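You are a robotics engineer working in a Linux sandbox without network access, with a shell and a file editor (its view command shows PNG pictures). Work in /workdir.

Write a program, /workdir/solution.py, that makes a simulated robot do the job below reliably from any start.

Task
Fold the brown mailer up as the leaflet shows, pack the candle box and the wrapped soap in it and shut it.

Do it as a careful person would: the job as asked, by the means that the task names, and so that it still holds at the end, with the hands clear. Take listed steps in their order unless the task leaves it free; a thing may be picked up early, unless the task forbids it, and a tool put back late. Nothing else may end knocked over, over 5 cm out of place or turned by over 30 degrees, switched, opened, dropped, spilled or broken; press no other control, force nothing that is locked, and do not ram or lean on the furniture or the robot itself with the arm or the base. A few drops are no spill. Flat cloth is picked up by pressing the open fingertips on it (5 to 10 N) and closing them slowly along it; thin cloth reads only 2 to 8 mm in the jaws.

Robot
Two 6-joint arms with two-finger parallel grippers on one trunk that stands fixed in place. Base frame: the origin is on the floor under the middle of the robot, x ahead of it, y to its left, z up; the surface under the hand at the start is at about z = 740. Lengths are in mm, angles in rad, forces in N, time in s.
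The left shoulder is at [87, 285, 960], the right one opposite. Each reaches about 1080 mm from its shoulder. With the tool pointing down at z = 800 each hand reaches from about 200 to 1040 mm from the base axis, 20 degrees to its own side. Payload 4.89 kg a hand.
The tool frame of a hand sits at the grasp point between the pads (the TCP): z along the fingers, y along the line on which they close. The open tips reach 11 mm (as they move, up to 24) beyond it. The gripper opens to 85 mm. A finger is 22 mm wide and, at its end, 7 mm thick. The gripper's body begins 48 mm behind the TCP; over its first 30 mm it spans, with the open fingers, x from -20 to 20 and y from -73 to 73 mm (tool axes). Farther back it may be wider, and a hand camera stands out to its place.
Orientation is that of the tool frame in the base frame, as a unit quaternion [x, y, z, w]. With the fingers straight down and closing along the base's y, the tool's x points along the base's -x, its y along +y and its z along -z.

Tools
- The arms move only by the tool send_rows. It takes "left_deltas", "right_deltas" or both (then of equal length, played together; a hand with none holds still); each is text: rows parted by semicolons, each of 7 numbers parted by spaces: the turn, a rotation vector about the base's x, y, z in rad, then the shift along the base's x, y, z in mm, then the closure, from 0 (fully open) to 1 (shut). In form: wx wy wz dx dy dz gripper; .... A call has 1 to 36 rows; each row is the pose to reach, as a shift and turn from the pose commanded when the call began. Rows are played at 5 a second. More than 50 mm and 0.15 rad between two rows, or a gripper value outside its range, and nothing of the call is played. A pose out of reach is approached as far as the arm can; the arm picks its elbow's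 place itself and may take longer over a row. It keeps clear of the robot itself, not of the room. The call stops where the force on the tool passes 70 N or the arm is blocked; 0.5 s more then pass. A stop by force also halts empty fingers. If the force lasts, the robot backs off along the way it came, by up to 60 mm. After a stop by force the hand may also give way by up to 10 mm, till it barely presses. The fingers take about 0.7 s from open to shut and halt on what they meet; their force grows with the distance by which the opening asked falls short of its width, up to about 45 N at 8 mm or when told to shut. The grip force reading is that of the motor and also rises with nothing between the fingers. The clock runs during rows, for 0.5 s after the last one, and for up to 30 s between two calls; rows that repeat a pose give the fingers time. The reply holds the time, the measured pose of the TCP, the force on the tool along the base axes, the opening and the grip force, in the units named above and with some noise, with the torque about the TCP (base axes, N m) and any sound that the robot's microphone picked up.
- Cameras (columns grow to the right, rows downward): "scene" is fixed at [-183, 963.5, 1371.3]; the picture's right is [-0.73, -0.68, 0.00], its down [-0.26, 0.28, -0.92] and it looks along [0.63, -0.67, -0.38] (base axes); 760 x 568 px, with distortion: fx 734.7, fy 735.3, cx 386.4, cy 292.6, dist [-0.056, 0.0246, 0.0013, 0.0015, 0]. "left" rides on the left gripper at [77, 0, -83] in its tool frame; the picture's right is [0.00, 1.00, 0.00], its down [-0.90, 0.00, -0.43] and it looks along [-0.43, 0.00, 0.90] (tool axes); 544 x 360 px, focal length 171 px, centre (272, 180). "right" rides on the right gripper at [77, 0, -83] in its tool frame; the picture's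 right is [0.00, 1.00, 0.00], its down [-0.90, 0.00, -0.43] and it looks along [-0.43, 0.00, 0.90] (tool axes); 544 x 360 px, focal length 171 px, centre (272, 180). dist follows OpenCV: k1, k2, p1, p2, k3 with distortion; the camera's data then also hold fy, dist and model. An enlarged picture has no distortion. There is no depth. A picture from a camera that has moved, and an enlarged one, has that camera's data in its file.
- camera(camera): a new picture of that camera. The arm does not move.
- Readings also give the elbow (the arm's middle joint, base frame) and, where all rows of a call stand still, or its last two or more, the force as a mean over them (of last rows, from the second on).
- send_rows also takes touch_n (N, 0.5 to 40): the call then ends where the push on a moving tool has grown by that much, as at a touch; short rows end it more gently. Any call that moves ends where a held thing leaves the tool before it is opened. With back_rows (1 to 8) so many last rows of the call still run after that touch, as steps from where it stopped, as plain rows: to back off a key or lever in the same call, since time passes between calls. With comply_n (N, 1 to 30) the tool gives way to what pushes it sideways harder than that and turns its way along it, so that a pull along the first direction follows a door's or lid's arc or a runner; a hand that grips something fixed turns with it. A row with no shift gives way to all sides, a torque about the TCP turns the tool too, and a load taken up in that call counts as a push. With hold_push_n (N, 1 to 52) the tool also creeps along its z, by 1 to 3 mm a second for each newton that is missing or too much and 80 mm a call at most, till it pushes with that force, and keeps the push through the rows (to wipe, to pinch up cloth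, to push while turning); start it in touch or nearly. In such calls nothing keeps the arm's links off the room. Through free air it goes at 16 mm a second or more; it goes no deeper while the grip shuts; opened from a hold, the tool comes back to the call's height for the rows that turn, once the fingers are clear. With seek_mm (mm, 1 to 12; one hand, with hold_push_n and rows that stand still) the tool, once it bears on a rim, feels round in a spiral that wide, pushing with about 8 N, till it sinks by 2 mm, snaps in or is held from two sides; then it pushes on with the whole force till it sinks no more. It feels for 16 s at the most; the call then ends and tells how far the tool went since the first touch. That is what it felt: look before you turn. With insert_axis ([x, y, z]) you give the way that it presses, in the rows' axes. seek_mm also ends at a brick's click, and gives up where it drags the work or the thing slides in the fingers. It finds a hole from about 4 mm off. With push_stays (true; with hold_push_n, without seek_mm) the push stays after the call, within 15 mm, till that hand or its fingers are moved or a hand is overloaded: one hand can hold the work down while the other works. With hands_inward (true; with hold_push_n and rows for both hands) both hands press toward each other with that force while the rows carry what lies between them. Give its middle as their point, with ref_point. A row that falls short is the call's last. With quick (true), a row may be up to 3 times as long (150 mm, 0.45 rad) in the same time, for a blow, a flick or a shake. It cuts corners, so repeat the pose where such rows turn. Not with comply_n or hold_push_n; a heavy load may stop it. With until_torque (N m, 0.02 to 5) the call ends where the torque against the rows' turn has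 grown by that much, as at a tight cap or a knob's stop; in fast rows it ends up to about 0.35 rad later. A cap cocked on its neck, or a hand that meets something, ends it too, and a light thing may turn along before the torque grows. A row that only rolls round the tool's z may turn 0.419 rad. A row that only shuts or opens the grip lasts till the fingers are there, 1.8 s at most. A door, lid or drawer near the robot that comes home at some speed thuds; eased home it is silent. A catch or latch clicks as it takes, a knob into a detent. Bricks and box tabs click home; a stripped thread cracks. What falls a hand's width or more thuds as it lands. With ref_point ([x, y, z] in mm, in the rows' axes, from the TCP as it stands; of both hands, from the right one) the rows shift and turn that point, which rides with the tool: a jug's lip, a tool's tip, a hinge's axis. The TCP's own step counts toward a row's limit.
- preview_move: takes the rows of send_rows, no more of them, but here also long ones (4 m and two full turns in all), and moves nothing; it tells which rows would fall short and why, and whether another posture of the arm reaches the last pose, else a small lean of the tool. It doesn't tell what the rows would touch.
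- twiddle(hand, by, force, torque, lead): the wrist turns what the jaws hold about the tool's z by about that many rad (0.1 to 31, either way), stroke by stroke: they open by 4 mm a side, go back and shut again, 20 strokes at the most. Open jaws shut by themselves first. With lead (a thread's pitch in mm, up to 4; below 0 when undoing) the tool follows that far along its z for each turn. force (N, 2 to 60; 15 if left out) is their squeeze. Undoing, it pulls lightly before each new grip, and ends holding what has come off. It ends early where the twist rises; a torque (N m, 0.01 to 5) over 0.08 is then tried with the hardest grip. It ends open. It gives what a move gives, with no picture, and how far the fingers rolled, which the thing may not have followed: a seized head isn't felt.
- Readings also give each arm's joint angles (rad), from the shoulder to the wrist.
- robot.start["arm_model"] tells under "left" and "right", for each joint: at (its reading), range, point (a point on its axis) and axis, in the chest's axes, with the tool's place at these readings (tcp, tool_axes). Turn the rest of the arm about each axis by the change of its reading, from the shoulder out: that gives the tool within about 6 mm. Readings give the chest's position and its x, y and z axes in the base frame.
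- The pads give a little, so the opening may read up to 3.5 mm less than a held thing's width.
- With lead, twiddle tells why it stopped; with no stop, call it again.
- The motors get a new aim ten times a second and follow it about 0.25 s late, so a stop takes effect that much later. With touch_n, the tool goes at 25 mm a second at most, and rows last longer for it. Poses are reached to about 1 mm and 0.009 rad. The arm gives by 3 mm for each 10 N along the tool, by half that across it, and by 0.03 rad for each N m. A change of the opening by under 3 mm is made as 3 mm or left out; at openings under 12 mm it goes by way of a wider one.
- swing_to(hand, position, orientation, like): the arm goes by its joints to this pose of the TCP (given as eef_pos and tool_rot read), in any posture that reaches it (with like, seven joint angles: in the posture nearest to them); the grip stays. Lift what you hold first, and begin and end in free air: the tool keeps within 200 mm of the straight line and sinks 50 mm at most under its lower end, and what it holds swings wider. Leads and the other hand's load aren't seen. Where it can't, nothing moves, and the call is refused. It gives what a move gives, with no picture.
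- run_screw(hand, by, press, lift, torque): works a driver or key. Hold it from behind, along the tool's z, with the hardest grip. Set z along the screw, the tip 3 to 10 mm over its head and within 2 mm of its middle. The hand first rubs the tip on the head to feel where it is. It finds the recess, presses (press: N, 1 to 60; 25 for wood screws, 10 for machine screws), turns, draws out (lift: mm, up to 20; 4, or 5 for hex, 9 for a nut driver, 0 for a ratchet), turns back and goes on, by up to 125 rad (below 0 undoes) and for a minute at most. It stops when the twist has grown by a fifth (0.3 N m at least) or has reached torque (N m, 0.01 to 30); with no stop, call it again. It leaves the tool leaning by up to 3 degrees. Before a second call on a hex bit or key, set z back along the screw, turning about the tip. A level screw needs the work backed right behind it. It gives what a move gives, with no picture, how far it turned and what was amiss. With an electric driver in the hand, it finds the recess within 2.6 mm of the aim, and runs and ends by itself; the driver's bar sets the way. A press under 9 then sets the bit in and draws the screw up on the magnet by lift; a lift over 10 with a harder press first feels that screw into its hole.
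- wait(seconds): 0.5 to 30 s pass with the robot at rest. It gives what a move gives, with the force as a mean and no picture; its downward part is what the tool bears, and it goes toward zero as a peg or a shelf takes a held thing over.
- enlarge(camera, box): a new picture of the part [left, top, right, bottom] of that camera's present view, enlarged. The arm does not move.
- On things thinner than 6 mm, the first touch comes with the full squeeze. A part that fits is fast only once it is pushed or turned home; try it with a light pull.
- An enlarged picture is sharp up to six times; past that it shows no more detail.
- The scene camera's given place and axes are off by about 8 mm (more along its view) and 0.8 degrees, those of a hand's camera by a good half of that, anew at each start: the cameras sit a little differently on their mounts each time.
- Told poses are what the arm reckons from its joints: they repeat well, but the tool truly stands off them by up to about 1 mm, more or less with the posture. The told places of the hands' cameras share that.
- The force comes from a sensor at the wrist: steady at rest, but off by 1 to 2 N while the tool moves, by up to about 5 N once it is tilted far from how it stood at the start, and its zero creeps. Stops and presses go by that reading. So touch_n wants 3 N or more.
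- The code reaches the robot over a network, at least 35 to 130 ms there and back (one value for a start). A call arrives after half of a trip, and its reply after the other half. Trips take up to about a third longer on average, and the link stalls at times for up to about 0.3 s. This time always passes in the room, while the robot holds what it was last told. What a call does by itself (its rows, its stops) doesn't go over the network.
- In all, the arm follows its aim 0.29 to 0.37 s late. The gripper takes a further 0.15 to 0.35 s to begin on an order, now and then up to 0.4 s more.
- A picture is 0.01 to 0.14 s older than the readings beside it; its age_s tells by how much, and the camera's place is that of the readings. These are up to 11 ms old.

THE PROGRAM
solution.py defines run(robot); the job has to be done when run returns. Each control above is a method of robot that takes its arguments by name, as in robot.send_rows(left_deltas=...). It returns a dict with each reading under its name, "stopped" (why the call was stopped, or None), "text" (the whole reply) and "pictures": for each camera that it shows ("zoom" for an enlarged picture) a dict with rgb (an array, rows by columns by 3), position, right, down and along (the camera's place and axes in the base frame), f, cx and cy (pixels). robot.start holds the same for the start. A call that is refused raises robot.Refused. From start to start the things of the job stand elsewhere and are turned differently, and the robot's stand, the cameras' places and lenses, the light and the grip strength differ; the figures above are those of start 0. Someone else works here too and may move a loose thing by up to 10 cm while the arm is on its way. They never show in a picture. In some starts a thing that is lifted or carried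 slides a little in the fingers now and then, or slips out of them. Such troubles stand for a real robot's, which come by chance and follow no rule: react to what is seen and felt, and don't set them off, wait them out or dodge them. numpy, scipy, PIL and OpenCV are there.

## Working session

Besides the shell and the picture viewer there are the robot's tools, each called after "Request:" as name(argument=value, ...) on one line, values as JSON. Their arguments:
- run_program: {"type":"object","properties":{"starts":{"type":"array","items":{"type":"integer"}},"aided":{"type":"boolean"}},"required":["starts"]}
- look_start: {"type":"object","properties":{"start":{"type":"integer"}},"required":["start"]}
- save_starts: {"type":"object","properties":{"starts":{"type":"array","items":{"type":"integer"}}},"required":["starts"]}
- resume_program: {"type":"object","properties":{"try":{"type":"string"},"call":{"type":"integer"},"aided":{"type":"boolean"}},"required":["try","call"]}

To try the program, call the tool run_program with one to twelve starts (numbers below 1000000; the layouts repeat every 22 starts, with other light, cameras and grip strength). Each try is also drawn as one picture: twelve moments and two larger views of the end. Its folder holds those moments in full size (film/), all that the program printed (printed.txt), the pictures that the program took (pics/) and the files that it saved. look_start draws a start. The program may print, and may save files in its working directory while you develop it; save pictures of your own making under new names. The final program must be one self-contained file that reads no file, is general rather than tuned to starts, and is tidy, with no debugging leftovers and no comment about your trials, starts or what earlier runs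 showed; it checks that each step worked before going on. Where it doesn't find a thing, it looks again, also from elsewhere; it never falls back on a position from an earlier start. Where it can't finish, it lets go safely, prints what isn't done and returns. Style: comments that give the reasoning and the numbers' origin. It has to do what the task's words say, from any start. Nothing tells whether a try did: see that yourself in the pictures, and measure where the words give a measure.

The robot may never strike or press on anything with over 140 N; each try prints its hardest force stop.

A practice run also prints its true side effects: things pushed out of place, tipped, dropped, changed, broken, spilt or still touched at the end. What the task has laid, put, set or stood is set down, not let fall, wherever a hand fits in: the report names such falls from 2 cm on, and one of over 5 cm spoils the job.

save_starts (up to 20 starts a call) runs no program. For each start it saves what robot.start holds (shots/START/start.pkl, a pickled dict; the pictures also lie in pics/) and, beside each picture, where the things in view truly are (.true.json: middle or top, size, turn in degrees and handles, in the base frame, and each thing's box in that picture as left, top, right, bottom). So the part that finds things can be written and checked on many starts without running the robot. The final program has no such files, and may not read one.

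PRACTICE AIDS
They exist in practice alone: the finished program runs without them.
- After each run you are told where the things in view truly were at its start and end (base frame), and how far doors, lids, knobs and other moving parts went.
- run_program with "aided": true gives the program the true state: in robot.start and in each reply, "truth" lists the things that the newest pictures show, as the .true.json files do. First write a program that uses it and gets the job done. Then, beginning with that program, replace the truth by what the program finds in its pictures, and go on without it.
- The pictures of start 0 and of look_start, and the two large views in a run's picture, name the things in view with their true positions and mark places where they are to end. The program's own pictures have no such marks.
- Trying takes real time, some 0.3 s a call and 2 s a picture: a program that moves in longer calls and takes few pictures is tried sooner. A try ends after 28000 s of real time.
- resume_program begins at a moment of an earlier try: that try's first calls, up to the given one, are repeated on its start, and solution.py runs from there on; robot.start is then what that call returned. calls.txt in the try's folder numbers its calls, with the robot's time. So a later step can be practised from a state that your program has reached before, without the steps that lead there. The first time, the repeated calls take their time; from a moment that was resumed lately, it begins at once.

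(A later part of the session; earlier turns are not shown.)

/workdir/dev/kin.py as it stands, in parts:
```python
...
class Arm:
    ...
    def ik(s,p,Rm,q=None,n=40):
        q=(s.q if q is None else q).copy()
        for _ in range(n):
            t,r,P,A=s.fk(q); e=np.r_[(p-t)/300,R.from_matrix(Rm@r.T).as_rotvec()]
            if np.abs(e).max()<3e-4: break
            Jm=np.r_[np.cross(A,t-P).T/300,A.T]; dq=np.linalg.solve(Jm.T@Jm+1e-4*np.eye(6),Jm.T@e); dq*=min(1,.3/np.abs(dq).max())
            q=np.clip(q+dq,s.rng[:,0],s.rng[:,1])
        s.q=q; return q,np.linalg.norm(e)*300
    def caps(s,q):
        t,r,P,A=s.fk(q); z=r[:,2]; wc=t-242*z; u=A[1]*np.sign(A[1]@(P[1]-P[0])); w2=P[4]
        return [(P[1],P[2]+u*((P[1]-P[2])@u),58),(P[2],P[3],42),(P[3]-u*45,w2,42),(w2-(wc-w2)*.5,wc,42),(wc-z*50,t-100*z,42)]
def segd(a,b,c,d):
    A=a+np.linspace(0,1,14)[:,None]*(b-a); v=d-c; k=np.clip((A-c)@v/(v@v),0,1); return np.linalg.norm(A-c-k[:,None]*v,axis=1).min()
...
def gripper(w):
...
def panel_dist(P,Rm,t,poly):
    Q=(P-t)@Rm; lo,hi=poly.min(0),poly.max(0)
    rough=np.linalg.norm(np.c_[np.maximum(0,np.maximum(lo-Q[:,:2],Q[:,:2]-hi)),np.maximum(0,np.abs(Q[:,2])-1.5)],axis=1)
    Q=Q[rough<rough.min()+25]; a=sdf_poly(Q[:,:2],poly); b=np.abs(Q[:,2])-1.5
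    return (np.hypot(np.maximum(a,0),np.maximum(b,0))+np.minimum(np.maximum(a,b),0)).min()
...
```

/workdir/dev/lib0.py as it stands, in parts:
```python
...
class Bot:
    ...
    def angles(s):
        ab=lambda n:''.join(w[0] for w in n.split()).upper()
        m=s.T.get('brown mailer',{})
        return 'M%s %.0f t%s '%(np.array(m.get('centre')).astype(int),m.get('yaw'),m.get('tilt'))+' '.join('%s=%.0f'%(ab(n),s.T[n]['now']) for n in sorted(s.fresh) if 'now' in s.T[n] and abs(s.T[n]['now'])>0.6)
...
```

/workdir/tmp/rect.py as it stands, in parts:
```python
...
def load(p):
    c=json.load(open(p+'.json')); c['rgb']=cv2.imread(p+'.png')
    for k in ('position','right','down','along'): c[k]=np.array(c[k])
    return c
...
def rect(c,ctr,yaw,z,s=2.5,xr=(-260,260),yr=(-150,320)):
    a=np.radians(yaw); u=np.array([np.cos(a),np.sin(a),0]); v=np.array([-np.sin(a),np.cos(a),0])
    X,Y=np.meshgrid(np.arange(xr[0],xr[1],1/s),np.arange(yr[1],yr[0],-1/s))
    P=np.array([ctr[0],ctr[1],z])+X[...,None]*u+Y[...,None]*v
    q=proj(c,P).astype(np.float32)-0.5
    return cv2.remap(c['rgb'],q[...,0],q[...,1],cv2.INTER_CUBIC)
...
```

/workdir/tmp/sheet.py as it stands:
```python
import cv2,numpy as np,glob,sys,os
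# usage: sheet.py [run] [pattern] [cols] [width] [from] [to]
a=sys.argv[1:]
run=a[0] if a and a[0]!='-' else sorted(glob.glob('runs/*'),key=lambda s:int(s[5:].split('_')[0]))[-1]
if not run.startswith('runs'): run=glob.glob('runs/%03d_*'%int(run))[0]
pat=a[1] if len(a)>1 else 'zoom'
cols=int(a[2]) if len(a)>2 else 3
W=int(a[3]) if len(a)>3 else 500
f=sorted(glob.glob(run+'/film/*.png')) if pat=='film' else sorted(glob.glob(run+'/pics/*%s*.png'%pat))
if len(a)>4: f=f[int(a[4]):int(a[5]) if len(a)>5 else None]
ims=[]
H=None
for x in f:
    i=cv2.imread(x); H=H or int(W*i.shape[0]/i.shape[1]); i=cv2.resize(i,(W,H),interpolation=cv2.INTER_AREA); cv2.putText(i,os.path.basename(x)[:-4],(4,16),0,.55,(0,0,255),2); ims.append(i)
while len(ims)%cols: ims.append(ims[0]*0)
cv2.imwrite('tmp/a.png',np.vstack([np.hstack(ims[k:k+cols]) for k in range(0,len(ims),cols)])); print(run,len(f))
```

View /workdir/start0/pics/000_scene.png

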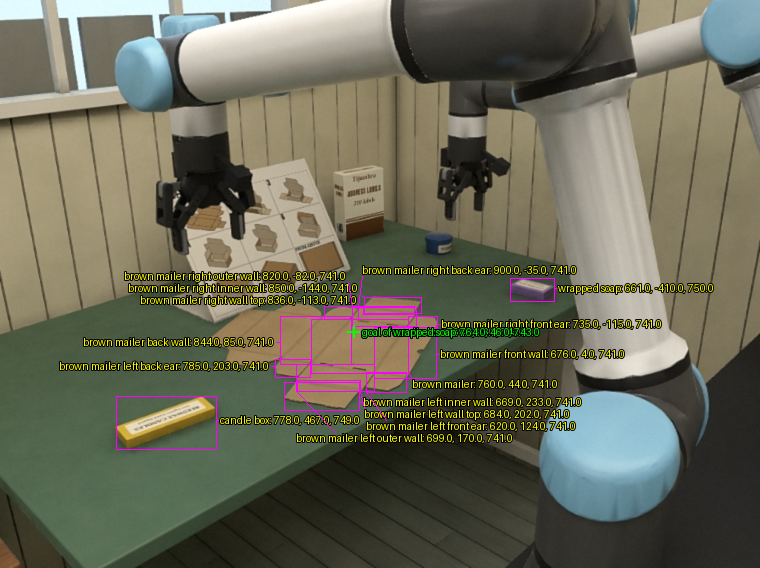

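```bash
cd /workdir; ls runs/003_start1/pics runs/004_start1/pics runs/015_start2 runs/015_start2/pics; cat runs/015_start2/log.txt | cut -c1-220 | head -70; cat shots/0/pics/000_scene.true.json | head -c 3500
```

```text
runs/003_start1/pics:
000_left.json
000_left.png
000_right.json
000_right.png
000_scene.json
000_scene.png
001_zoom.json
001_zoom.png
002_zoom.json
002_zoom.png
003_zoom.json
003_zoom.png
004_zoom.json
004_zoom.png
005_zoom.json
005_zoom.png
006_zoom.json
006_zoom.png
007_zoom.json
007_zoom.png
008_left.json
008_left.png

runs/004_start1/pics:
000_left.json
000_left.png
000_right.json
000_right.png
000_scene.json
000_scene.png
003_left.json
003_left.png
004_zoom.json
004_zoom.png
005_zoom.json
005_zoom.png
006_zoom.json
006_zoom.png
007_zoom.json
007_zoom.png
008_zoom.json
008_zoom.png
011_left.json
011_left.png
012_zoom.json
012_zoom.png
013_scene.json
013_scene.png

runs/015_start2:
calls.txt
film
film.png
log.txt
pics
printed.txt
solution.py

runs/015_start2/pics:
060_scene.json
060_scene.png
061_zoom.json
061_zoom.png
under        t=25.7 l [-60.8  -0.1  17.5] F[-1.4 -0.9  0. ] w85 | r [ 55.8 -89.9  24.1] F[-0.1  0.3 -0.3] w85  M[522  -4 741] -97 t0 
press        t=27.0 l [-60.4  -0.1  16.9] F[-0.8 -6.5 28.9] w86 | r [ 55.9 -90.4  24.4] F[ 0.   0.5 -0.2] w85  M[522  -4 741] -97 t0 
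50           t=29.7 r [ 55.6 -69.4  71.1] F[ 0.9 -3.6 -2.4] w85  M[523  -4 741] -97 t0 FW=46
pinch        t=32.8 r [ 45.5 -94.   50.4] F[ 3.4 -2.5  9.4] w3  M[525  -4 741] -96 t0 FW=53
away         t=34.9 r [ 44.5 -92.7  50.3] F[-0.  -1.6  9.5] w3  M[527  -4 742] -97 t0 FW=53
to 90        t=37.8 r [ 44.6 -59.   62.4] F[-0.5  2.3 13.6] w3  M[526  -4 741] -97 t0 FW=88
   torque [ 34.9 -46.1   5. ]
  back       t=40.6 r [ 44.4 -97.9  46.9] F[-1.  -0.5  9.5] w3  M[526  -4 742] -97 t0 FW=48
  open       t=42.7 r [ 45.2 -96.1  41. ] F[-0.4  0.6 -0.5] w40  M[527  -4 742] -97 t0 FW=45
             t=43.6 r [ 45.5 -99.7  38.6] F[-0.1  0.9 -0.2] w40  M[527  -4 742] -97 t0 FW=45
  shut       t=45.5 r [ 45.4 -99.6  38.8] F[-0.1  1.7  0.7] w3  M[527  -4 742] -97 t0 FW=44
to 90        t=48.4 r [ 44.7 -61.5  56.1] F[ 0.6 -0.2  1.3] w3  M[527  -4 742] -97 t0 FW=89
   torque [12.2 23.7  3. ]
held         t=68.7 r [ 44.7 -61.6  56. ] F[-0.3  0.1  1.1] w3  M[527  -4 742] -97 t0 FW=89
   torque [12.9  1.6 10. ]
  back       t=71.5 r [ 45.2 -97.4  42.4] F[-0.3  0.5 -0.8] w3  M[526  -4 742] -97 t0 FW=49
  open       t=73.6 r [ 45.3 -96.1  41.1] F[-0.2  0.8 -0.1] w40  M[526  -4 742] -97 t0 FW=49
             t=74.5 r [ 45.2 -96.1  41.1] F[ 0.1  0.8 -0.1] w40  M[526  -4 742] -97 t0 FW=49
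  shut       t=76.4 r [ 45.2 -97.2  42.4] F[0.3 1.6 0.7] w3  M[526  -4 742] -97 t0 FW=49
to 110       t=80.7 r [ 44.9 -42.9  53.1] F[0.5 0.3 4.5] w3  M[526  -3 742] -97 t0 FW=110
   torque [11.3  6.4 -5. ]
  back       t=83.6 r [ 45.7 -88.1  49.6] F[0.8 0.8 1.7] w3  M[526  -4 742] -97 t0 FW=61
  open       t=85.7 r [ 45.6 -87.2  47.6] F[ 0.2  0.6 -0.2] w40  M[526  -4 742] -97 t0 FW=58
             t=86.6 r [ 45.5 -89.4  46.4] F[0.  0.7 0. ] w40  M[526  -4 742] -97 t0 FW=58
  shut       t=88.4 r [ 45.5 -89.4  47.5] F[-0.   0.4  0. ] w3  M[526  -4 742] -97 t0 FW=58
to 125       t=92.7 r [ 45.2 -30.   46.1] F[ 0.5 -0.   1.8] w3  M[527  -3 742] -97 t0 FW=125
   torque [14.7 11.9 -2. ]
  back       t=95.6 r [ 45.  -80.1  52.8] F[ 0.3  1.2 -0.1] w3  M[526  -4 742] -97 t0 FW=70
  open       t=97.7 r [ 45.1 -79.2  50.8] F[-0.2  0.5  0.1] w40  M[526  -4 742] -97 t0 FW=66
             t=98.6 r [ 44.7 -82.5  49.2] F[ 0.   0.8 -0.1] w40  M[526  -4 742] -97 t0 FW=66
  shut       t=100.5 r [ 45.1 -83.6  51.2] F[ 0.6  1.  -0.4] w3  M[526  -3 742] -97 t0 FW=66
   pic M[526  -3 742] -97 t0 FW=66
to 140       t=104.9 r [ 44.9 -19.6  37.3] F[-0.  -1.5  3.5] w3  M[527  -3 742] -97 t0 FW=139 LFE=-6 RFE=-6
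   torque [36.  -5.7  1. ]
  back       t=107.8 r [ 45.3 -71.8  55.5] F[0.1 0.2 2.5] w3  M[526  -4 742] -97 t0 FW=79 LFE=-1 RFE=-1
  open       t=109.9 r [ 45.1 -71.9  53.3] F[-0.  1.  0.] w40  M[526  -4 742] -97 t0 FW=75 LFE=-1 RFE=-1
             t=110.8 r [ 45.1 -74.8  52.2] F[ 0.   0.  -0.2] w40  M[526  -4 742] -97 t0 FW=75 LFE=-1 RFE=-1
  shut       t=112.7 r [ 45.4 -75.8  53.4] F[-0.2  0.5 -0.1] w3  M[526  -4 742] -97 t0 FW=75 LFE=-1 RFE=-1
{"time_s": 0.0, "things": [{"name": "brown mailer", "centre": [760.0, 44.0, 741.0], "size": [216.0, 123.0, 3.0], "yaw": -64.0, "tilt": 0, "foot_top_z": [740.0, 743.0], "box": [311, 319, 408, 373]}, {"name": "candle box", "centre": [778.0, 467.0, 749.0], "size": [150.0, 48.0, 18.0], "yaw": 83.0, "tilt": 0, "foot_top_z": [740.0, 758.0], "box": [116, 396, 216, 449]}, {"name": "brown mailer inside", "top": [764.0, 46.0, 743.0], "size": [172.0, 96.0], "yaw": -64.0}, {"name": "wrapped soap", "centre": [661.0, -410.0, 750.0], "size": [85.0, 52.0, 21.0], "yaw": 5.0, "tilt": 0, "foot_top_z": [740.0, 761.0], "box": [510, 278, 554, 301]}, {"name": "brown mailer right front ear", "centre": [735.0, -115.0, 741.0], "handles": [[748.0, -133.0, 741.0]], "moves": "turns", "axis": [-0.9, -0.43, 0.0], "pivot": [721.0, -91.0, 741.0], "now": -0.0, "shut_open": [90.0, 0.0], "box": [408, 316, 437, 330]}, {"name": "brown mailer right wall top", "centre": [836.0, -113.0, 741.0], "moves": "turns", "axis": [-0.9, -0.43, 0.0], "pivot": [834.0, -110.0, 741.0], "now": 0.0, "shut_open": [90.0, 0.0], "box": [363, 306, 414, 314]}, {"name": "brown mailer right inner wall", "centre": [850.0, -144.0, 741.0], "handles": [[860.0, -165.0, 741.0]], "moves": "turns", "axis": [-0.9, -0.43, 0.0], "pivot": [837.0, -116.0, 741.0], "now": 0.0, "shut_open": [90.0, 0.0], "box":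 [364, 297, 421, 313]}, {"name": "brown mailer right outer wall", "centre": [820.0, -82.0, 741.0], "moves": "turns", "axis": [-0.9, -0.43, 0.0], "pivot": [807.0, -53.0, 741.0], "now": 0.0, "shut_open": [90.0, 0.0], "box": [352, 307, 416, 326]}, {"name": "brown mailer front wall", "centre": [676.0, 4.0, 741.0], "moves": "turns", "axis": [-0.43, 0.9, 0.0], "pivot": [704.0, 18.0, 741.0], "now": 0.0, "shut_open": [90.0, 0.0], "box": [374, 327, 436, 378]}, {"name": "brown mailer right back ear", "centre": [900.0, -35.0, 741.0], "handles": [[906.0, -57.0, 741.0]], "moves": "turns", "axis": [-0.9, -0.43, 0.0], "pivot": [890.0, -10.0, 741.0], "now": 0.0, "shut_open": [90.0, 0.0], "box": [324, 306, 358, 319]}, {"name": "brown mailer left inner wall", "centre": [669.0, 233.0, 741.0], "handles": [[659.0, 254.0, 741.0]], "moves": "turns", "axis": [0.9, 0.43, 0.0], "pivot": [683.0, 205.0, 741.0], "now": 0.0, "shut_open": [90.0, 0.0], "box": [284, 382, 359, 410]}, {"name": "brown mailer left wall top", "centre": [684.0, 202.0, 741.0], "moves": "turns", "axis": [0.9, 0.43, 0.0], "pivot": [686.0, 199.0, 741.0], "now": 0.0, "shut_open": [90.0, 0.0], "box": [297, 380, 360, 391]}, {"name": "brown mailer back wall", "centre": [844.0, 85.0, 741.0], "moves": "turns", "axis": [0.43, -0.9, 0.0], "pivot": [815.0, 71.0, 741.0], "now": -0.0, "shut_open": [90.0, 0.0], "box": [280, 316, 351, 364]}, {"name": "brown mailer left back ear", "centre": [785.0, 203.0, 741.0], "handles": [[772.0, 221.0, 741.0]], "moves": "turns", "axis": [0.9, 0.43, 0.0], "pivot": [799.0, 179.0, 741.0], "now": 0.0, "shut_open": [90.0, 0.0], "box": [275, 359, 310, 377]}, {"name": "brown mailer left front ear", "centre": [620.0, 124.0, 741.0], "handles": [[614.0, 145.0, 741.0]], "moves": "turns", "axis": [0.9, 0.43, 0.0], "pivot":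 [630.0, 98.0, 741.0], "now": -0.0, "shut_open": [90.0, 0.0], "box": [366, 372, 406, 392]}, {"name": "brown mailer left outer wall", "centre": [699.0, 170.0, 741.0], "moves": "turns", "axis": [0.9, 0.43, 0.0], "pivot": [713.0, 142.0, 741.0], "now": 0.0, "shut_open": [90.0, 0.0], "box": [296, 364, 374, 391]}]}
```

```bash
cd /workdir; python3 tmp/sheet.py 3 zoom 3 560 0 6
```

```text
runs/003_start1 6
```

View /workdir/tmp/a.png

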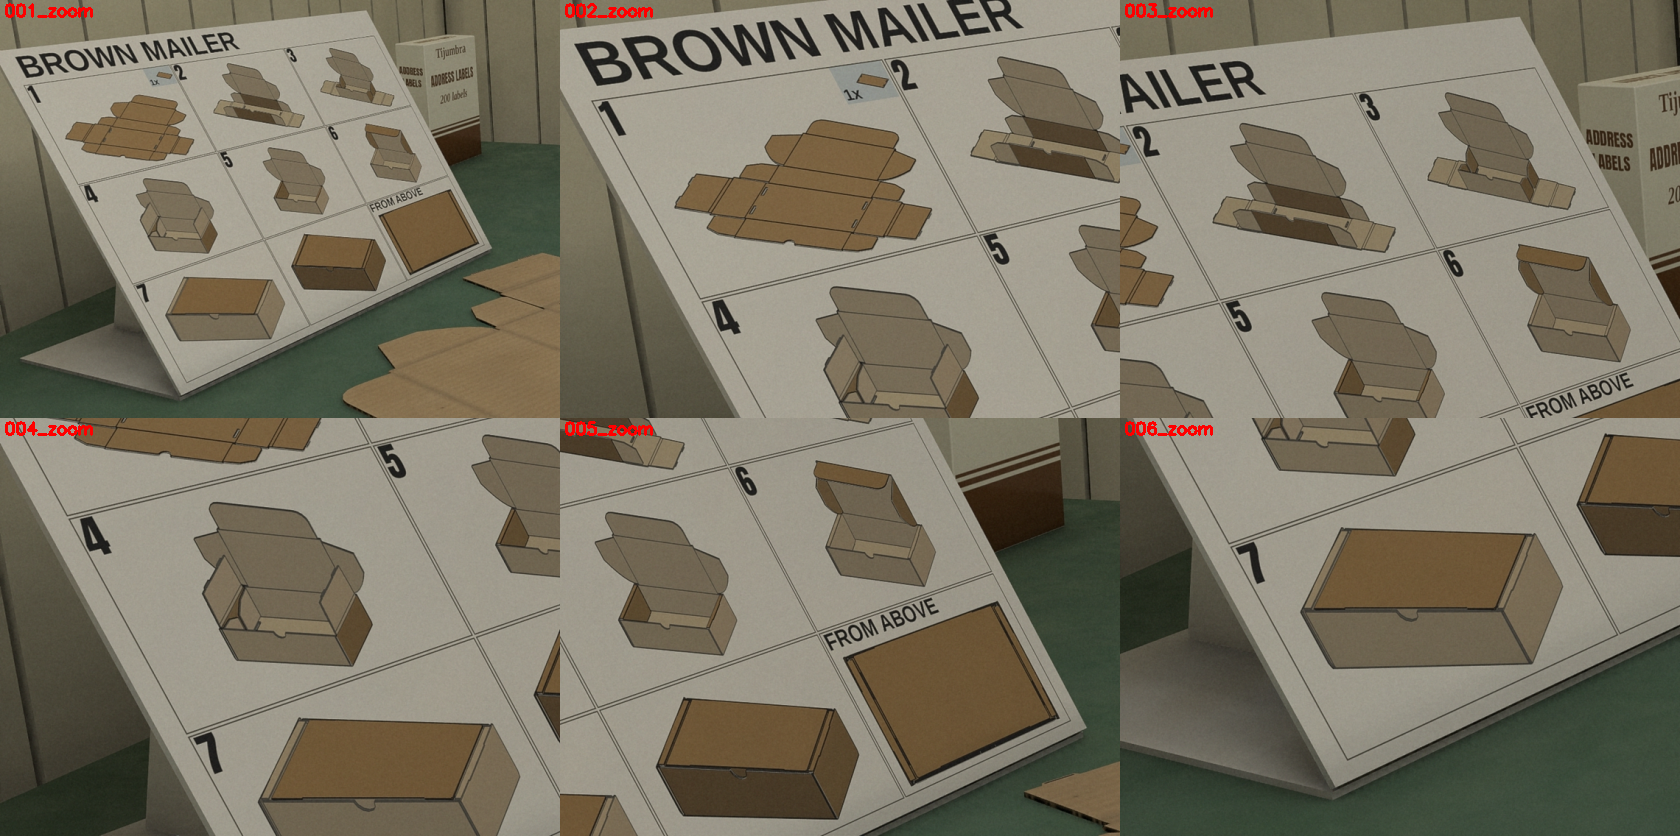

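```bash
cd /workdir; python3 - <<'E'
import sys; sys.path.insert(0,'tmp')
from rect import *
out=None
for n in ('004','005','006','007','008'):
    im=rect(load('runs/004_start1/pics/%s_zoom'%n),(719,64),-27,743,s=2.4)
    if out is None: out=im
    else:
        m=cv2.erode((im.max(2)>0).astype(np.uint8),np.ones((9,9)))>0; out[m]=im[m]
H=[(0,-114),(7,-117),(10,-124),(105,-124),(105,-121),(136,-119),(162,-106),(162,-63.5),(108,-63.5),(108,-62.5),(178,-62.5),(178,-58.5),(238.5,-56),(238.5,-43),(241.5,-41),(241.5,-23),(238.5,-21),(238.5,21),(241.5,23),(241.5,41),(238.5,43),(238.5,56),(178,58.5),(178,62.5),(108,62.5),(108,63.5),(162,63.5),(162,106),(136,119),(105,121),(105,124.3),(97,124.3),(97,126),(125,140),(151,175),(151,215),(97,236),(97,244),(92,244),(92,270),(88,285),(77,296),(62,300),(0,300)]
P=np.array(H+[(-x,y) for x,y in H[::-1]])
cv2.polylines(out,[np.int32(np.c_[(P[:,0]+260)*2.4,(320-P[:,1])*2.4])],True,(0,0,255),1)
cv2.imwrite('tmp/a.png',out)
E
```

```text
(no output)
```

View /workdir/tmp/a.png

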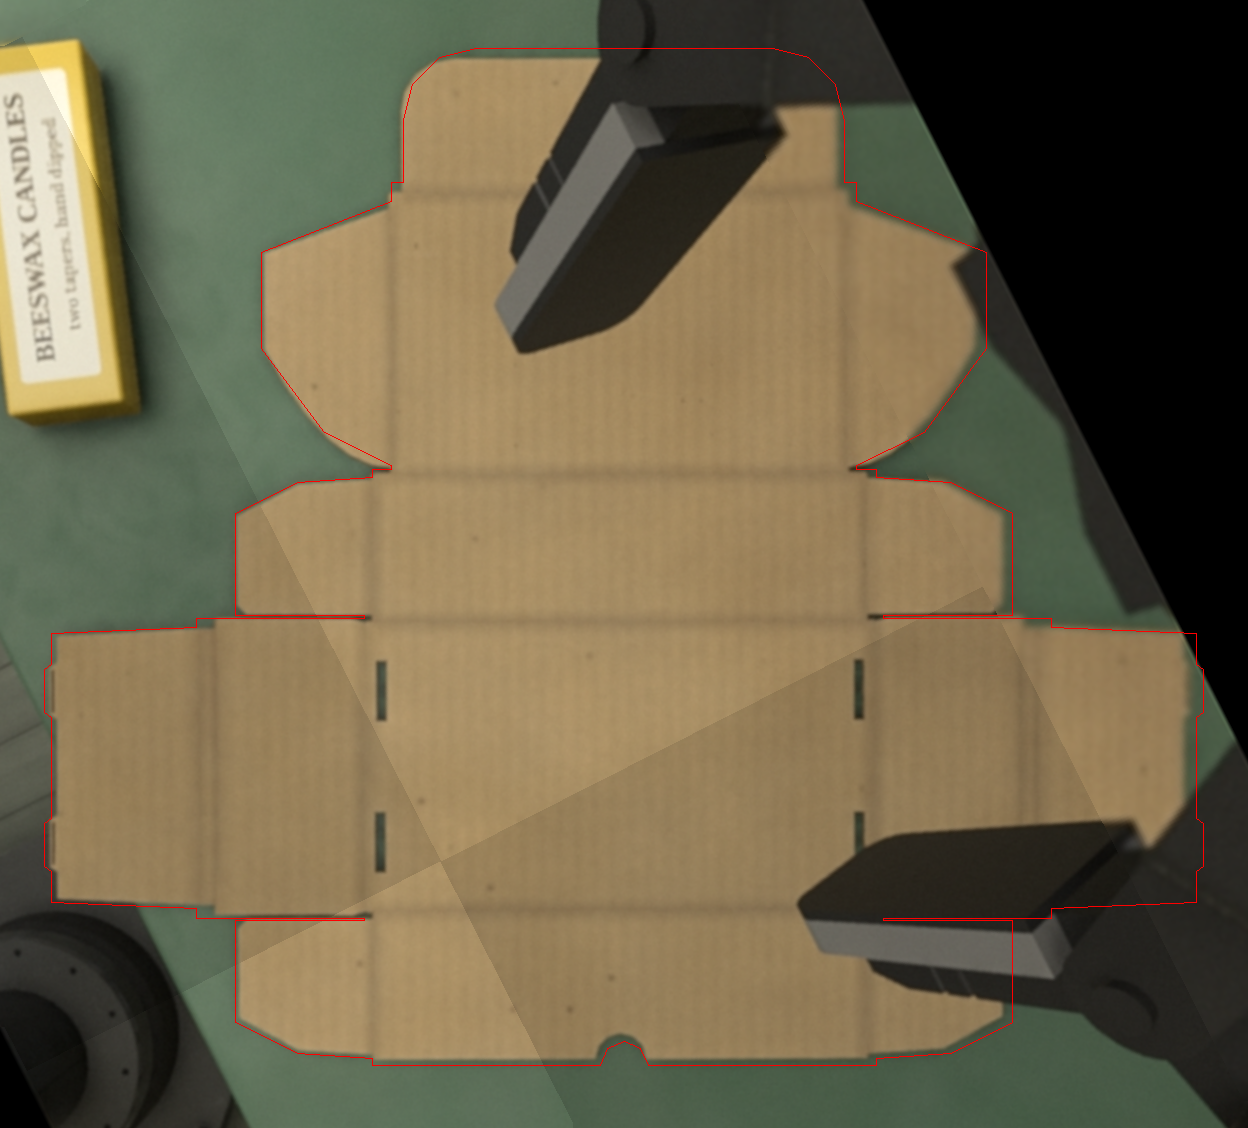

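```bash
cd /workdir; python3 - <<'E'
import json
for i in range(22):
    t={x['name']:x for x in json.load(open(f'shots/{i}/pics/000_scene.true.json'))['things']}
    print(i,*[ (t[n]['centre'][:2],t[n]['size'],t[n]['yaw'],t[n]['foot_top_z'][0]) if n in t else None for n in ('brown mailer','candle box','wrapped soap')])
E
cat > dev/model.py <<'E'
import numpy as np
from scipy.spatial.transform import Rotation

UP = np.array([0.0, 0.0, 1.0])
HAND = {1: 'right', -1: 'left'}


def unit(v):
    v = np.asarray(v, float)
    return v / np.linalg.norm(v)


def turn(axis, degrees):
    return Rotation.from_rotvec(unit(axis) * np.radians(degrees)).as_matrix()


def mirrored(half):
    return half + [(-x, y) for x, y in half[::-1]]


def make_panels():
    panels = {
        'base': (None, (0, 0), (1, 0), mirrored([(108, -61.5), (108, 61.5)])),
        'front': ('base', (0, -61.5), (-1, 0), mirrored([(105, -61.5), (105, -124)])),
        'back': ('base', (0, 61.5), (1, 0), mirrored([(105, 61.5), (105, 124.3)])),
        'lid': ('back', (0, 124.3), (1, 0), mirrored([(97, 124.3), (97, 244.1)])),
        'tuck': ('lid', (0, 244.1), (1, 0), mirrored([(92, 244.1), (92, 277), (87, 291), (73, 298)])),
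    }
    ear = [(105, 63.5), (159, 63.5), (162, 66), (162, 106), (136, 119), (105, 121)]
    right = {
        'front ear': ('front', 105, [(x, -y) for x, y in ear]),
        'back ear': ('back', 105, ear),
        'outer': ('base', 108.2, [(108.2, -62.5), (171.4, -62.5), (171.4, 62.5), (108.2, 62.5)]),
        'top': ('outer', 171.4, [(171.4, -58.5), (178, -58.5), (178, 58.5), (171.4, 58.5)]),
        'inner': ('top', 178, [(178, -58.5), (238.5, -56), (238.5, 56), (178, 58.5)]),
        'wing': ('lid', 97.1, [(97.1, 126), (110, 129), (126, 140), (151, 175), (151, 215), (97.1, 236)]),
    }
    for side in (1, -1):
        for name, (parent, x, outline) in right.items():
            parent = (parent, side) if parent in right else parent
            panels[name, side] = (parent, (side * x, 0), (0, -side), [(side * a, b) for a, b in outline])
    return panels


PANELS = make_panels()


def folded(panel, angles):
    """Rotation and shift that take a panel of the flat blank to its folded place."""
    parent, (x, y), (ax, ay), _ = PANELS[panel]
    if parent is None:
        return np.eye(3), np.zeros(3)
    rot, shift = folded(parent, angles)
    own, pivot = turn((ax, ay, 0), angles.get(panel, 0)), np.array([x, y, 1.5])
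    return rot @ own, shift + rot @ (pivot - own @ pivot)


def spot(panel, angles, x, y, z=1.5):
    rot, shift = folded(panel, angles)
    return rot @ [x, y, z] + shift


def tip_reach(width):
    return np.sqrt(57.5 ** 2 - (width / 2 - 5.5) ** 2) - 33.0


def axes(z, x):
    z = unit(z)
    x = unit(np.asarray(x, float) - z * (z @ x))
    return np.column_stack([x, np.cross(z, x), z])


def aim(side, lean, toward, camera):
    """Tool axes: wrist leaning by `lean` toward azimuth `toward`; camera at azimuth `camera` before the lean."""
    way = lambda a: np.array([side * np.cos(np.radians(a)), np.sin(np.radians(a)), 0.0])
    return turn(np.cross(UP, way(toward)), lean) @ axes(-UP, way(camera))


class Pose:
    """Tool pose by its TCP, axes and opening."""

    def __init__(self, point, rot, width):
        self.point, self.rot, self.width = np.array(point, float), rot, float(width)

    def moved(self, shift=(0, 0, 0), rot=np.eye(3), about=(0, 0, 0), width=None):
        point = rot @ (self.point - about) + about + np.asarray(shift, float)
        return Pose(point, rot @ self.rot, self.width if width is None else width)

    def backed(self, by, width=None):
        return self.moved(-by * self.rot[:, 2], width=width)

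    def tip(self):
        return self.point + self.rot[:, 2] * tip_reach(self.width)


def tips_at(point, rot, width, finger=None):
    """Pose with the middle between the fingertips at point, or the inner edge of the tip that lies toward `finger`."""
    y = 0 if finger is None else np.sign(rot[:, 1] @ finger) * width / 2
    return Pose(np.asarray(point, float) - rot @ [0, y, tip_reach(width)], rot, width)


def rod_at(point, normal, rot):
    """Shut fingers whose nearest corner touches the face with this outward normal at point."""
    x, y, z = np.asarray(normal) @ rot
    clear = max(11 * abs(x) + 7 * abs(y), 7.5 * abs(x) + 13.2 * abs(y) + 7 * z)
    return tips_at(point + clear * np.asarray(normal), rot, 0)
E
cat > dev/chk.py <<'E'
import sys; sys.path.insert(0,'/workdir/dev')
from model import *
import kin
np.set_printoptions(precision=1,suppress=True,linewidth=200)
def nm(n): return n if isinstance(n,str) else n[0]+('R' if n[1]>0 else 'L')
def cloud(p,parts=('padp','padm','body')):
    g=kin.gripper(p.width); return np.vstack([g[k] for k in parts])@p.rot.T+p.point
def clear(p,ang,touch=(),table=True,k=3):
    """clearances; for panels in touch the pads are left out"""
    A=cloud(p); B=cloud(p,('body',)); out={}
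    for n in PANELS:
        r,t=folded(n,ang); out[nm(n)]=kin.panel_dist(B if n in touch else A,r,t+r@[0,0,1.5],np.array(PANELS[n][3],float))
        if n in touch: out[nm(n)+'(pad)']=kin.panel_dist(cloud(p,('padp','padm')),r,t+r@[0,0,1.5],np.array(PANELS[n][3],float))
    if table: out['table']=(B if 'table' in touch else A)[:,2].min()
    return out
def show(p,ang,touch=(),table=True,k=4):
    o=clear(p,ang,touch,table); return ' '.join('%s=%.0f'%x for x in sorted(o.items(),key=lambda x:x[1])[:k])
MW=turn(UP,-90)
def arm(side,p,cx=675,q=None):
    a=kin.Arm(HAND[side]); P=MW@p.point+[cx,0,740]; q,e=a.ik(P,MW@p.rot,q,n=80); return q,e,a.caps(q)
def arms(pl,pr,cx=675):
    ql,el,cl=arm(-1,pl,cx); qr,er,cr=arm(1,pr,cx)
    d=min(kin.segd(a[0],a[1],b[0],b[1])-a[2]-b[2] for a in cl for b in cr)
    from scipy.spatial import cKDTree
    g=cKDTree(cloud(pl)).query(cloud(pr))[0].min()
    return 'errL %.0f errR %.0f arm-arm %.0f grip-grip %.0f'%(el,er,d,g)
E
cat > tmp/t.py <<'E'
import sys; sys.path.insert(0,'dev')
from chk import *
import itertools
base={'front':80,'back':80}
# search rod orientation for ears
def earpose(name,s,a,r,h,o,ang):
    f=1 if name=='back ear' else -1
    A=dict(ang); A[name,s]=a
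    rot,_=folded((name,s),A)
    return rod_at(spot((name,s),A,s*(105+r),f*(61.5+h),0),-rot[:,2],aim(s,*o)),A
for name,other in (('back ear',0),('front ear',80)):
  ang=dict(base); ang['front ear' if name=='back ear' else 'back ear',1]=other
  f=1 if name=='back ear' else -1
  for a in (0,45,90,130,160):
    res=[]
    for lean,tw,cam in itertools.product((20,30,40,50),(-45,-20,0,20,45,70),(180,-90,0)):
        p,A=earpose(name,1,a,42,20,(lean,-f*tw,cam),ang)
        o=clear(p,A,touch=((name,1),)); o.pop(nm((name,1))+'(pad)')
        res.append((round(min(v for k,v in o.items() if k not in('table','outerR','base','topR','innerR'))),round(o['table']),lean,-f*tw,cam))
    print(name,a,sorted(res)[::-1][:9])
E
time python3 tmp/t.py
```

```text
0 ([760.0, 44.0], [216.0, 123.0, 3.0], -64.0, 740.0) ([778.0, 467.0], [150.0, 48.0, 18.0], 83.0, 740.0) ([661.0, -410.0], [85.0, 52.0, 21.0], 5.0, 740.0)
1 ([719.0, 64.0], [216.0, 123.0, 3.0], -27.0, 740.0) ([608.0, 369.0], [150.0, 48.0, 18.0], 70.0, 740.0) ([740.0, -285.0], [85.0, 52.0, 21.0], 83.0, 740.0)
2 ([634.0, -88.0], [216.0, 123.0, 3.0], -100.0, 740.0) ([610.0, 306.0], [150.0, 48.0, 18.0], 125.0, 740.0) ([623.0, -494.0], [85.0, 52.0, 21.0], 11.0, 740.0)
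3 ([747.0, -68.0], [216.0, 123.0, 3.0], -107.0, 740.0) ([787.0, 336.0], [150.0, 48.0, 18.0], -164.0, 740.0) ([636.0, -421.0], [85.0, 52.0, 21.0], -142.0, 740.0)
4 ([789.0, -66.0], [216.0, 123.0, 3.0], 42.0, 740.0) ([800.0, 417.0], [150.0, 48.0, 18.0], -3.0, 740.0) ([833.0, -317.0], [85.0, 52.0, 21.0], -118.0, 740.0)
5 ([771.0, -32.0], [216.0, 123.0, 3.0], -45.0, 740.0) ([810.0, 338.0], [150.0, 48.0, 18.0], 134.0, 740.0) ([783.0, -397.0], [85.0, 52.0, 21.0], 175.0, 740.0)
6 ([723.0, 77.0], [216.0, 123.0, 3.0], -99.0, 740.0) ([856.0, 368.0], [150.0, 48.0, 18.0], -36.0, 740.0) ([705.0, -262.0], [85.0, 52.0, 21.0], -110.0, 740.0)
7 ([655.0, -25.0], [216.0, 123.0, 3.0], 3.0, 740.0) ([717.0, 411.0], [150.0, 48.0, 18.0], -152.0, 740.0) ([703.0, -387.0], [85.0, 52.0, 21.0], -78.0, 740.0)
8 ([751.0, 10.0], [216.0, 123.0, 3.0], -128.0, 740.0) ([1009.0, 254.0], [150.0, 48.0, 18.0], -123.0, 740.0) ([844.0, -429.0], [85.0, 52.0, 21.0], 54.0, 740.0)
9 ([805.0, -85.0], [216.0, 123.0, 3.0], 152.0, 740.0) ([683.0, 271.0], [150.0, 48.0, 18.0], 146.0, 740.0) ([816.0, -378.0], [85.0, 52.0, 21.0], 169.0, 740.0)
10 ([646.0, 32.0], [216.0, 123.0, 3.0], -72.0, 740.0) ([645.0, 362.0], [150.0, 48.0, 18.0], -120.0, 740.0) ([587.0, -336.0], [85.0, 52.0, 21.0], -48.0, 740.0)
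11 ([695.0, -66.0], [216.0, 123.0, 3.0], -111.0, 740.0) ([629.0, 284.0], [150.0, 48.0, 18.0], 164.0, 740.0) ([600.0, -354.0], [85.0, 52.0, 21.0], 57.0, 740.0)
12 ([718.0, -58.0], [216.0, 123.0, 3.0], -89.0, 740.0) ([653.0, 309.0], [150.0, 48.0, 18.0], 6.0, 740.0) ([651.0, -369.0], [85.0, 52.0, 21.0], -175.0, 740.0)
13 ([646.0, -84.0], [216.0, 123.0, 3.0], -110.0, 740.0) ([817.0, 97.0], [150.0, 48.0, 18.0], 101.0, 740.0) ([666.0, -493.0], [85.0, 52.0, 21.0], 69.0, 740.0)
14 ([703.0, -55.0], [216.0, 123.0, 3.0], -60.0, 740.0) ([786.0, 345.0], [150.0, 48.0, 18.0], 49.0, 740.0) ([730.0, -339.0], [85.0, 52.0, 21.0], -148.0, 740.0)
15 ([745.0, -247.0], [216.0, 123.0, 3.0], -27.0, 740.0) ([756.0, 214.0], [150.0, 48.0, 18.0], -121.0, 740.0) ([653.0, -505.0], [85.0, 52.0, 21.0], -61.0, 740.0)
16 ([842.0, 71.0], [216.0, 123.0, 3.0], 40.0, 740.0) ([790.0, 405.0], [150.0, 48.0, 18.0], 13.0, 740.0) ([839.0, -248.0], [85.0, 52.0, 21.0], 5.0, 740.0)
17 ([724.0, -54.0], [216.0, 123.0, 3.0], -119.0, 740.0) ([766.0, 314.0], [150.0, 48.0, 18.0], 67.0, 740.0) ([691.0, -358.0], [85.0, 52.0, 21.0], -14.0, 740.0)
18 ([754.0, -55.0], [216.0, 123.0, 3.0], 27.0, 740.0) ([704.0, 380.0], [150.0, 48.0, 18.0], 57.0, 740.0) ([782.0, -321.0], [85.0, 52.0, 21.0], 27.0, 740.0)
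19 ([737.0, -8.0], [216.0, 123.0, 3.0], -115.0, 740.0) ([812.0, 371.0], [150.0, 48.0, 18.0], 121.0, 740.0) ([885.0, -399.0], [85.0, 52.0, 21.0], 42.0, 740.0)
20 ([638.0, 19.0], [216.0, 123.0, 3.0], 30.0, 740.0) ([597.0, 497.0], [150.0, 48.0, 18.0], -63.0, 740.0) ([580.0, -265.0], [85.0, 52.0, 21.0], -45.0, 740.0)
21 ([665.0, -72.0], [216.0, 123.0, 3.0], -105.0, 740.0) ([722.0, 259.0], [150.0, 48.0, 18.0], -45.0, 740.0) ([735.0, -425.0], [85.0, 52.0, 21.0], 142.0, 740.0)
back ear 0 [(20, 10, 50, 45, 180), (20, 10, 50, 45, 0), (19, 9, 50, 45, -90), (17, 11, 40, 45, 180), (17, 11, 40, 45, 0), (15, 11, 40, 45, -90), (15, 9, 50, 20, 0), (13, 11, 40, 20, 0), (12, 13, 30, 45, 180)]
back ear 45 [(24, 15, 50, 20, 0), (22, 19, 50, 0, -90), (20, 16, 50, 0, 180), (20, 16, 50, 0, 0), (19, 17, 50, -20, -90), (18, 20, 40, 0, -90), (17, 18, 40, 0, 180), (17, 18, 40, 0, 0), (16, 15, 50, -20, 180)]
back ear 90 [(27, 21, 50, -20, -90), (26, 23, 50, 0, -90), (25, 20, 50, 0, 180), (25, 20, 50, 0, 0), (24, 19, 50, -20, 180), (24, 19, 50, -20, 0), (24, 19, 50, -45, -90), (23, 22, 40, -20, -90), (21, 20, 40, -20, 180)]
back ear 130 [(22, 21, 40, -20, -90), (21, 22, 30, -45, -90), (21, 22, 30, -70, -90), (21, 20, 40, -70, -90), (20, 22, 30, -45, 180), (20, 22, 30, -45, 0), (18, 25, 20, -70, 180), (18, 25, 20, -70, 0), (17, 24, 20, -45, 180)]
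back ear 160 [(15, 21, 20, -70, -90), (15, 20, 30, -70, 180), (15, 20, 30, -70, 0), (13, 21, 20, -45, -90), (13, 19, 30, -45, -90), (12, 19, 30, -70, -90), (12, 17, 40, -45, 180), (12, 17, 40, -45, 0), (11, 15, 50, -45, 180)]
front ear 0 [(20, 10, 50, -45, 180), (20, 10, 50, -45, 0), (19, 9, 50, -45, -90), (17, 11, 40, -45, 180), (17, 11, 40, -45, 0), (15, 11, 40, -45, -90), (15, 9, 50, -20, 180), (15, 9, 50, -20, 0), (14, 13, 30, -45, 180)]
front ear 45 [(25, 15, 50, -45, -90), (24, 17, 50, -20, -90), (24, 15, 50, -20, 180), (24, 15, 50, -20, 0), (24, 15, 50, -45, 180), (24, 15, 50, -45, 0), (22, 19, 50, 0, -90), (21, 18, 40, -20, -90), (21, 17, 40, -20, 180)]
front ear 90 [(23, 19, 50, -20, 180), (23, 19, 50, -20, 0), (21, 24, 40, 0, -90), (21, 21, 50, -20, -90), (21, 21, 40, 0, 180), (21, 21, 40, 0, 0), (21, 20, 50, 0, 180), (21, 20, 50, 0, 0), (20, 23, 50, 0, -90)]
front ear 130 [(19, 22, 50, 0, -90), (16, 24, 40, 0, -90), (14, 23, 30, 20, -90), (13, 25, 20, 20, -90), (12, 25, 30, 0, -90), (12, 25, 20, 0, 180), (12, 25, 20, 0, 0), (12, 24, 20, 45, -90), (12, 23, 30, 0, 180)]
front ear 160 [(15, 22, 20, 70, 180), (15, 22, 20, 70, 0), (15, 21, 20, 70, -90), (14, 21, 20, 45, 180), (14, 21, 20, 45, 0), (14, 21, 20, 45, -90), (13, 21, 30, 20, -90), (12, 19, 40, 20, -90), (11, 22, 20, 20, -90)]
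real	0m7.758s
user	0m7.625s
sys	0m0.106s
```

```bash
cd /workdir; cat > dev/bot.py <<'E'


np.set_printoptions(precision=0, suppress=True, linewidth=220)
LOG = open('log.txt', 'w')
def log(*a): print(*a, file=LOG, flush=True)


class Bot:
    def __init__(self, robot):
        self.robot, self.T = robot, {}
        self.reading = robot.start
        self.told = {s: self.measured(s) for s in HAND}
        self.origin, self.rot = np.zeros(3), np.eye(3)
        self.note(robot.start); self.scene=None

    def measured(self, side):
        r, h = self.reading, HAND[side]
        w = r[h + '_grip_width']
        return Pose(r[h + '_eef_pos'], Rotation.from_quat(r[h + '_tool_rot']).as_matrix(), 0 if w < 12 else min(85, w))

    def out(self, pose): return pose.moved(self.origin, self.rot)
    def local(self, pose): return pose.moved(-self.origin).moved(rot=self.rot.T)
    def at(self, side): return self.local(self.told[side])
    def force(self, side): return self.rot.T @ self.reading[HAND[side] + '_ft_force']

    def note(self, o):
        self.fresh = []
        for t in o.get('truth') or []:
            n = t['name'].replace('brown mailer ', ''); self.T[n] = t; self.fresh.append(n)

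    def angles(self):
        ab = lambda n: ''.join(w[0] for w in n.split()).upper()
        m = self.T.get('brown mailer', {})
        return 'M%s %.0f t%s ' % (np.array(m.get('centre')).astype(int), m.get('yaw'), m.get('tilt')) + ' '.join('%s=%.0f' % (ab(n), self.T[n]['now']) for n in sorted(self.fresh) if 'now' in self.T[n] and abs(self.T[n]['now']) > 1.5)

    def see(self):
        m = self.T['brown mailer']
        self.origin, self.rot = np.array([*m['centre'][:2], 740.]), turn(UP, m['yaw'])

    def pic(self, at=(0, 0, 50), half=200):
        c = self.scene = self.scene or self.robot.start.get('pictures', {}).get('scene') or self.robot.camera(camera='scene')['pictures']['scene']
        d = self.origin + self.rot @ at - c['position']; z = d @ c['along']; u = c['cx'] + c['f'] * (d @ c['right']) / z; v = c['cy'] + c['f'] * (d @ c['down']) / z; k = half * c['f'] / z
        o = self.robot.enlarge(camera='scene', box=[int(max(0, u - k)), int(max(0, v - k * .75)), int(min(759, u + k)), int(min(567, v + k * .75))])
        self.note(o); log('   pic', self.angles())

    def cam(self, side):
        o = self.robot.camera(camera=HAND[side]); self.note(o); log('   cam', self.angles())

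    def go(self, paths, step=45, hold=0, tag='', **options):
        rows = {}
        for side, path in paths.items():
            a, rows[side] = self.told[side], []
            for b in map(self.out, path):
                swing = Rotation.from_matrix(b.rot @ a.rot.T).as_rotvec()
                n = int(max(np.linalg.norm(b.point - a.point) / step, np.linalg.norm(swing) / 0.14)) + 1
                for k in np.arange(1, n + 1) / n:
                    rows[side].append(Pose(a.point + k * (b.point - a.point), Rotation.from_rotvec(k * swing).as_matrix() @ a.rot, a.width + k * (b.width - a.width)))
                a = b
        count = max(map(len, rows.values())) + hold
        for side in rows: rows[side] += rows[side][-1:] * (count - len(rows[side]))
        for first in range(0, count, 36):
            for side in rows:
                a = self.told[side]
                options[HAND[side] + '_deltas'] = ';'.join(' '.join('%.4f' % v for v in (*Rotation.from_matrix(b.rot @ a.rot.T).as_rotvec(), *(b.point - a.point), np.clip(1 - b.width / 85, 0, 1))) for b in rows[side][first:first + 36])
                self.told[side] = rows[side][first:first + 36][-1]
            o = self.reading = self.robot.send_rows(**options); self.note(o)
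            extra = [l for l in o['text'].split('\n') if not l.startswith(('time', 'left_', 'right_', 'chest', 'left joints', 'right joints')) and 'changed by as much as was asked' not in l]
            if extra: log('   >>', extra)
            if o['stopped'] or 'hold_push_n' in options or 'reach' in o['text']:
                for side in rows: self.told[side] = self.measured(side).moved(width=self.told[side].width)
                break
        if tag: log('%-9s %.0f' % (tag, o['time']), ' | '.join('%s%s F%s w%.0f' % (HAND[s][0], self.local(self.measured(s)).tip(), self.force(s), o[HAND[s] + '_grip_width']) for s in paths), 'STOP' if o['stopped'] else '', self.angles())
        return o
E
cat > dev/stages.py <<'E'


def standby(side):
    return tips_at([side * 290, -30, 210], aim(side, 15, 0, -90), 85)


def press_pose(side, x, y, width, lean=5, toward=-90, camera=-90):
    pose = tips_at([side * x, y, 3], aim(side, lean, toward, camera), width)
    return pose.moved(UP * 11 * abs(pose.rot[2, 0]))


def hold_down(bot, side, pose, height=90):
    bot.go({side: [pose.moved(UP * height), pose.moved(UP * 12)]})
    bot.go({side: [pose.moved(UP * -11)]}, step=6, hold=1, tag='hold')


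def let_up(bot, side, height=100):
    bot.go({side: [bot.at(side).moved(UP * 20)]}, step=8)
    bot.go({side: [bot.at(side).moved(UP * height)]})


def pinch_front(side, angle, width, radius=30, off=0):
    rot, _ = folded('front', {'front': angle})
    return tips_at(spot('front', {'front': angle}, side * 45, -61.5 - radius, 1.5 + off), axes(rot[:, 1], [side, 0, 0]), width)


def fold_front(bot):
    hold_down(bot, 1, press_pose(1, 62, 15, 50, 30, 0, 0))
    rot = aim(-1, 35, -90, 0)
    under = lambda y, z: tips_at([-45, y, z], rot, 85, -UP)
    lifted = lambda a: tips_at(spot('front', {'front': a}, -45, -124, 0) + 12 * rot[:, 2], rot, 85, -UP)
    bot.go({-1: [under(-160, 60), under(-150, 0), under(-130, -12), under(-118, -11)]}, tag='under')
    bot.go({-1: [lifted(a) for a in (5, 10, 20, 30, 40, 50)]}, step=8, tag='50')
    bot.go({-1: [pinch_front(-1, 55, w, 32 + w * 15 / 85, w / 2 - 1.5) for w in (85, 70, 55, 40, 25, 12)] + [pinch_front(-1, 55, 0, 33)]}, step=8, hold=4, tag='pinch')
    let_up(bot, 1)
    bot.go({1: [standby(1)]})
    bot.go({-1: [pinch_front(-1, a, 0) for a in np.linspace(55, 146, 12)]}, step=8, hold=2, tag='146')
    bot.go({-1: [pinch_front(-1, a, 0) for a in np.linspace(146, 80, 8)]}, step=8, tag='80')


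def slide_to(bot, side, origin, rot):
    grip = bot.at(side)
    bot.origin, bot.rot = np.array(origin, float), rot
    bot.go({side: [grip]}, step=15, tag='slid')


def under_wing(angle, out=0):
    x = np.interp(angle, (0, 60), (143, 132)) + out
    off = np.interp(angle, (0, 30, 60, 90, 120, 150), (21, 28, 27, 13, 15, 13))
    return tips_at(spot(('wing', 1), {'back': angle}, x, 195, -off), aim(1, 50, 0, 180), 0)


def fold_back(bot):
    grip = bot.at(-1)
    start = under_wing(14)
    bot.go({-1: [grip.moved(rot=turn((0, -1, 0), 8), about=(-241, 0, 0))], 1: [start.moved((50, 0, 100)), start.moved((50, 0, 0))]}, step=30, tag='rolled')
    bot.go({1: [start]}, step=15, tag='rod')
    bot.go({-1: [grip]}, step=8, tag='down')
    bot.go({-1: [grip.moved(width=40)]}, hold=3, tag='open')
    bot.go({-1: [grip.backed(90, 40)]})
    hold_down(bot, -1, press_pose(-1, 50, -10, 70))
    bot.go({1: [under_wing(a) for a in np.linspace(14, 100, 12)]}, step=20, hold=1, tag='100')
    bot.go({1: [under_wing(a) for a in np.linspace(100, 45, 6)]}, step=20, tag='45')
    let_up(bot, -1)
    hold_down(bot, -1, press_pose(-1, 205, 0, 85, 25, 0, 0))
    bot.go({1: [under_wing(a) for a in np.linspace(45, 140, 12)]}, step=20, hold=1, tag='140')
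    bot.go({1: [under_wing(a) for a in np.linspace(140, 158, 4)]}, step=20, hold=1, tag='158')
    bot.pic()
    bot.go({1: [under_wing(a) for a in np.linspace(158, 70, 10)] + [under_wing(70, 60)]}, step=25, tag='70')
    let_up(bot, -1)
    bot.go({s: [standby(s)] for s in HAND}, tag='done')


EAR_AIMS = {'back': ((0, 45, 25), (45, 45, 0), (90, 40, -20), (130, 30, -45), (165, 22, -70)),
            'front': ((0, 45, -30), (45, 45, -20), (90, 40, 0), (130, 30, 20), (165, 20, 50))}


def on_ear(side, wall, angle, gap=0):
    panel, way = (wall + ' ear', side), 1 if wall == 'back' else -1
    angles = {wall: np.interp(angle, (0, 100, 160), (88, 88, 80)), panel: angle}
    keys = np.array(EAR_AIMS[wall])
    lean, toward = (np.interp(angle, keys[:, 0], keys[:, k]) for k in (1, 2))
    return rod_at(spot(panel, angles, side * 147, way * 82, -gap), -folded(panel, angles)[0][:, 2], aim(side, lean, toward, -90))


def fold_ear(bot, side, wall):
    start = on_ear(side, wall, 0, 18)
    bot.go({side: [start.backed(110), start.backed(40), start]}, tag=wall + ' ear')
    bot.go({side: [on_ear(side, wall, a) for a in np.linspace(0, 90, 8)]}, step=10, tag='  90')
    bot.go({side: [on_ear(side, wall, a) for a in np.linspace(90, 165, 7)]}, step=10, hold=1, tag='  165')
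    bot.go({side: [on_ear(side, wall, a) for a in np.linspace(165, 65, 7)] + [on_ear(side, wall, 65).backed(110)]}, step=20, tag='  off')


def fold_ears(bot, side):
    hold_down(bot, -side, press_pose(-side, 45, -5, 60))
    for wall in ('back', 'front'):
        fold_ear(bot, side, wall)
    let_up(bot, -side)
    bot.go({s: [standby(s)] for s in HAND}, tag='done')
E
cat > dev/m.py <<'E'


def run(robot):
    bot = Bot(robot); bot.see()
    let_up(bot, -1)
    bot.go({s: [standby(s)] for s in HAND}, tag='standby')
    bot.see()
    fold_front(bot)
    slide_to(bot, -1, [560, 0, 740], turn(UP, -90))
    fold_back(bot)
    bot.pic(half=260)
E
cat > mk.sh <<'E'
cd /workdir; cat dev/model.py dev/bot.py dev/stages.py dev/m.py > solution.py; python3 -c "import solution" && rm -f log.txt
E
cat > lg.sh <<'E'
cd /workdir; d=$(ls -d runs/* | sort -t/ -k2 -n | tail -1); echo $d; cut -c1-${1:-230} $d/log.txt; tail -n 5 $d/printed.txt; tail -n 1 $d/calls.txt | cut -c1-80
E
sh mk.sh
```

```text
(no output)
```

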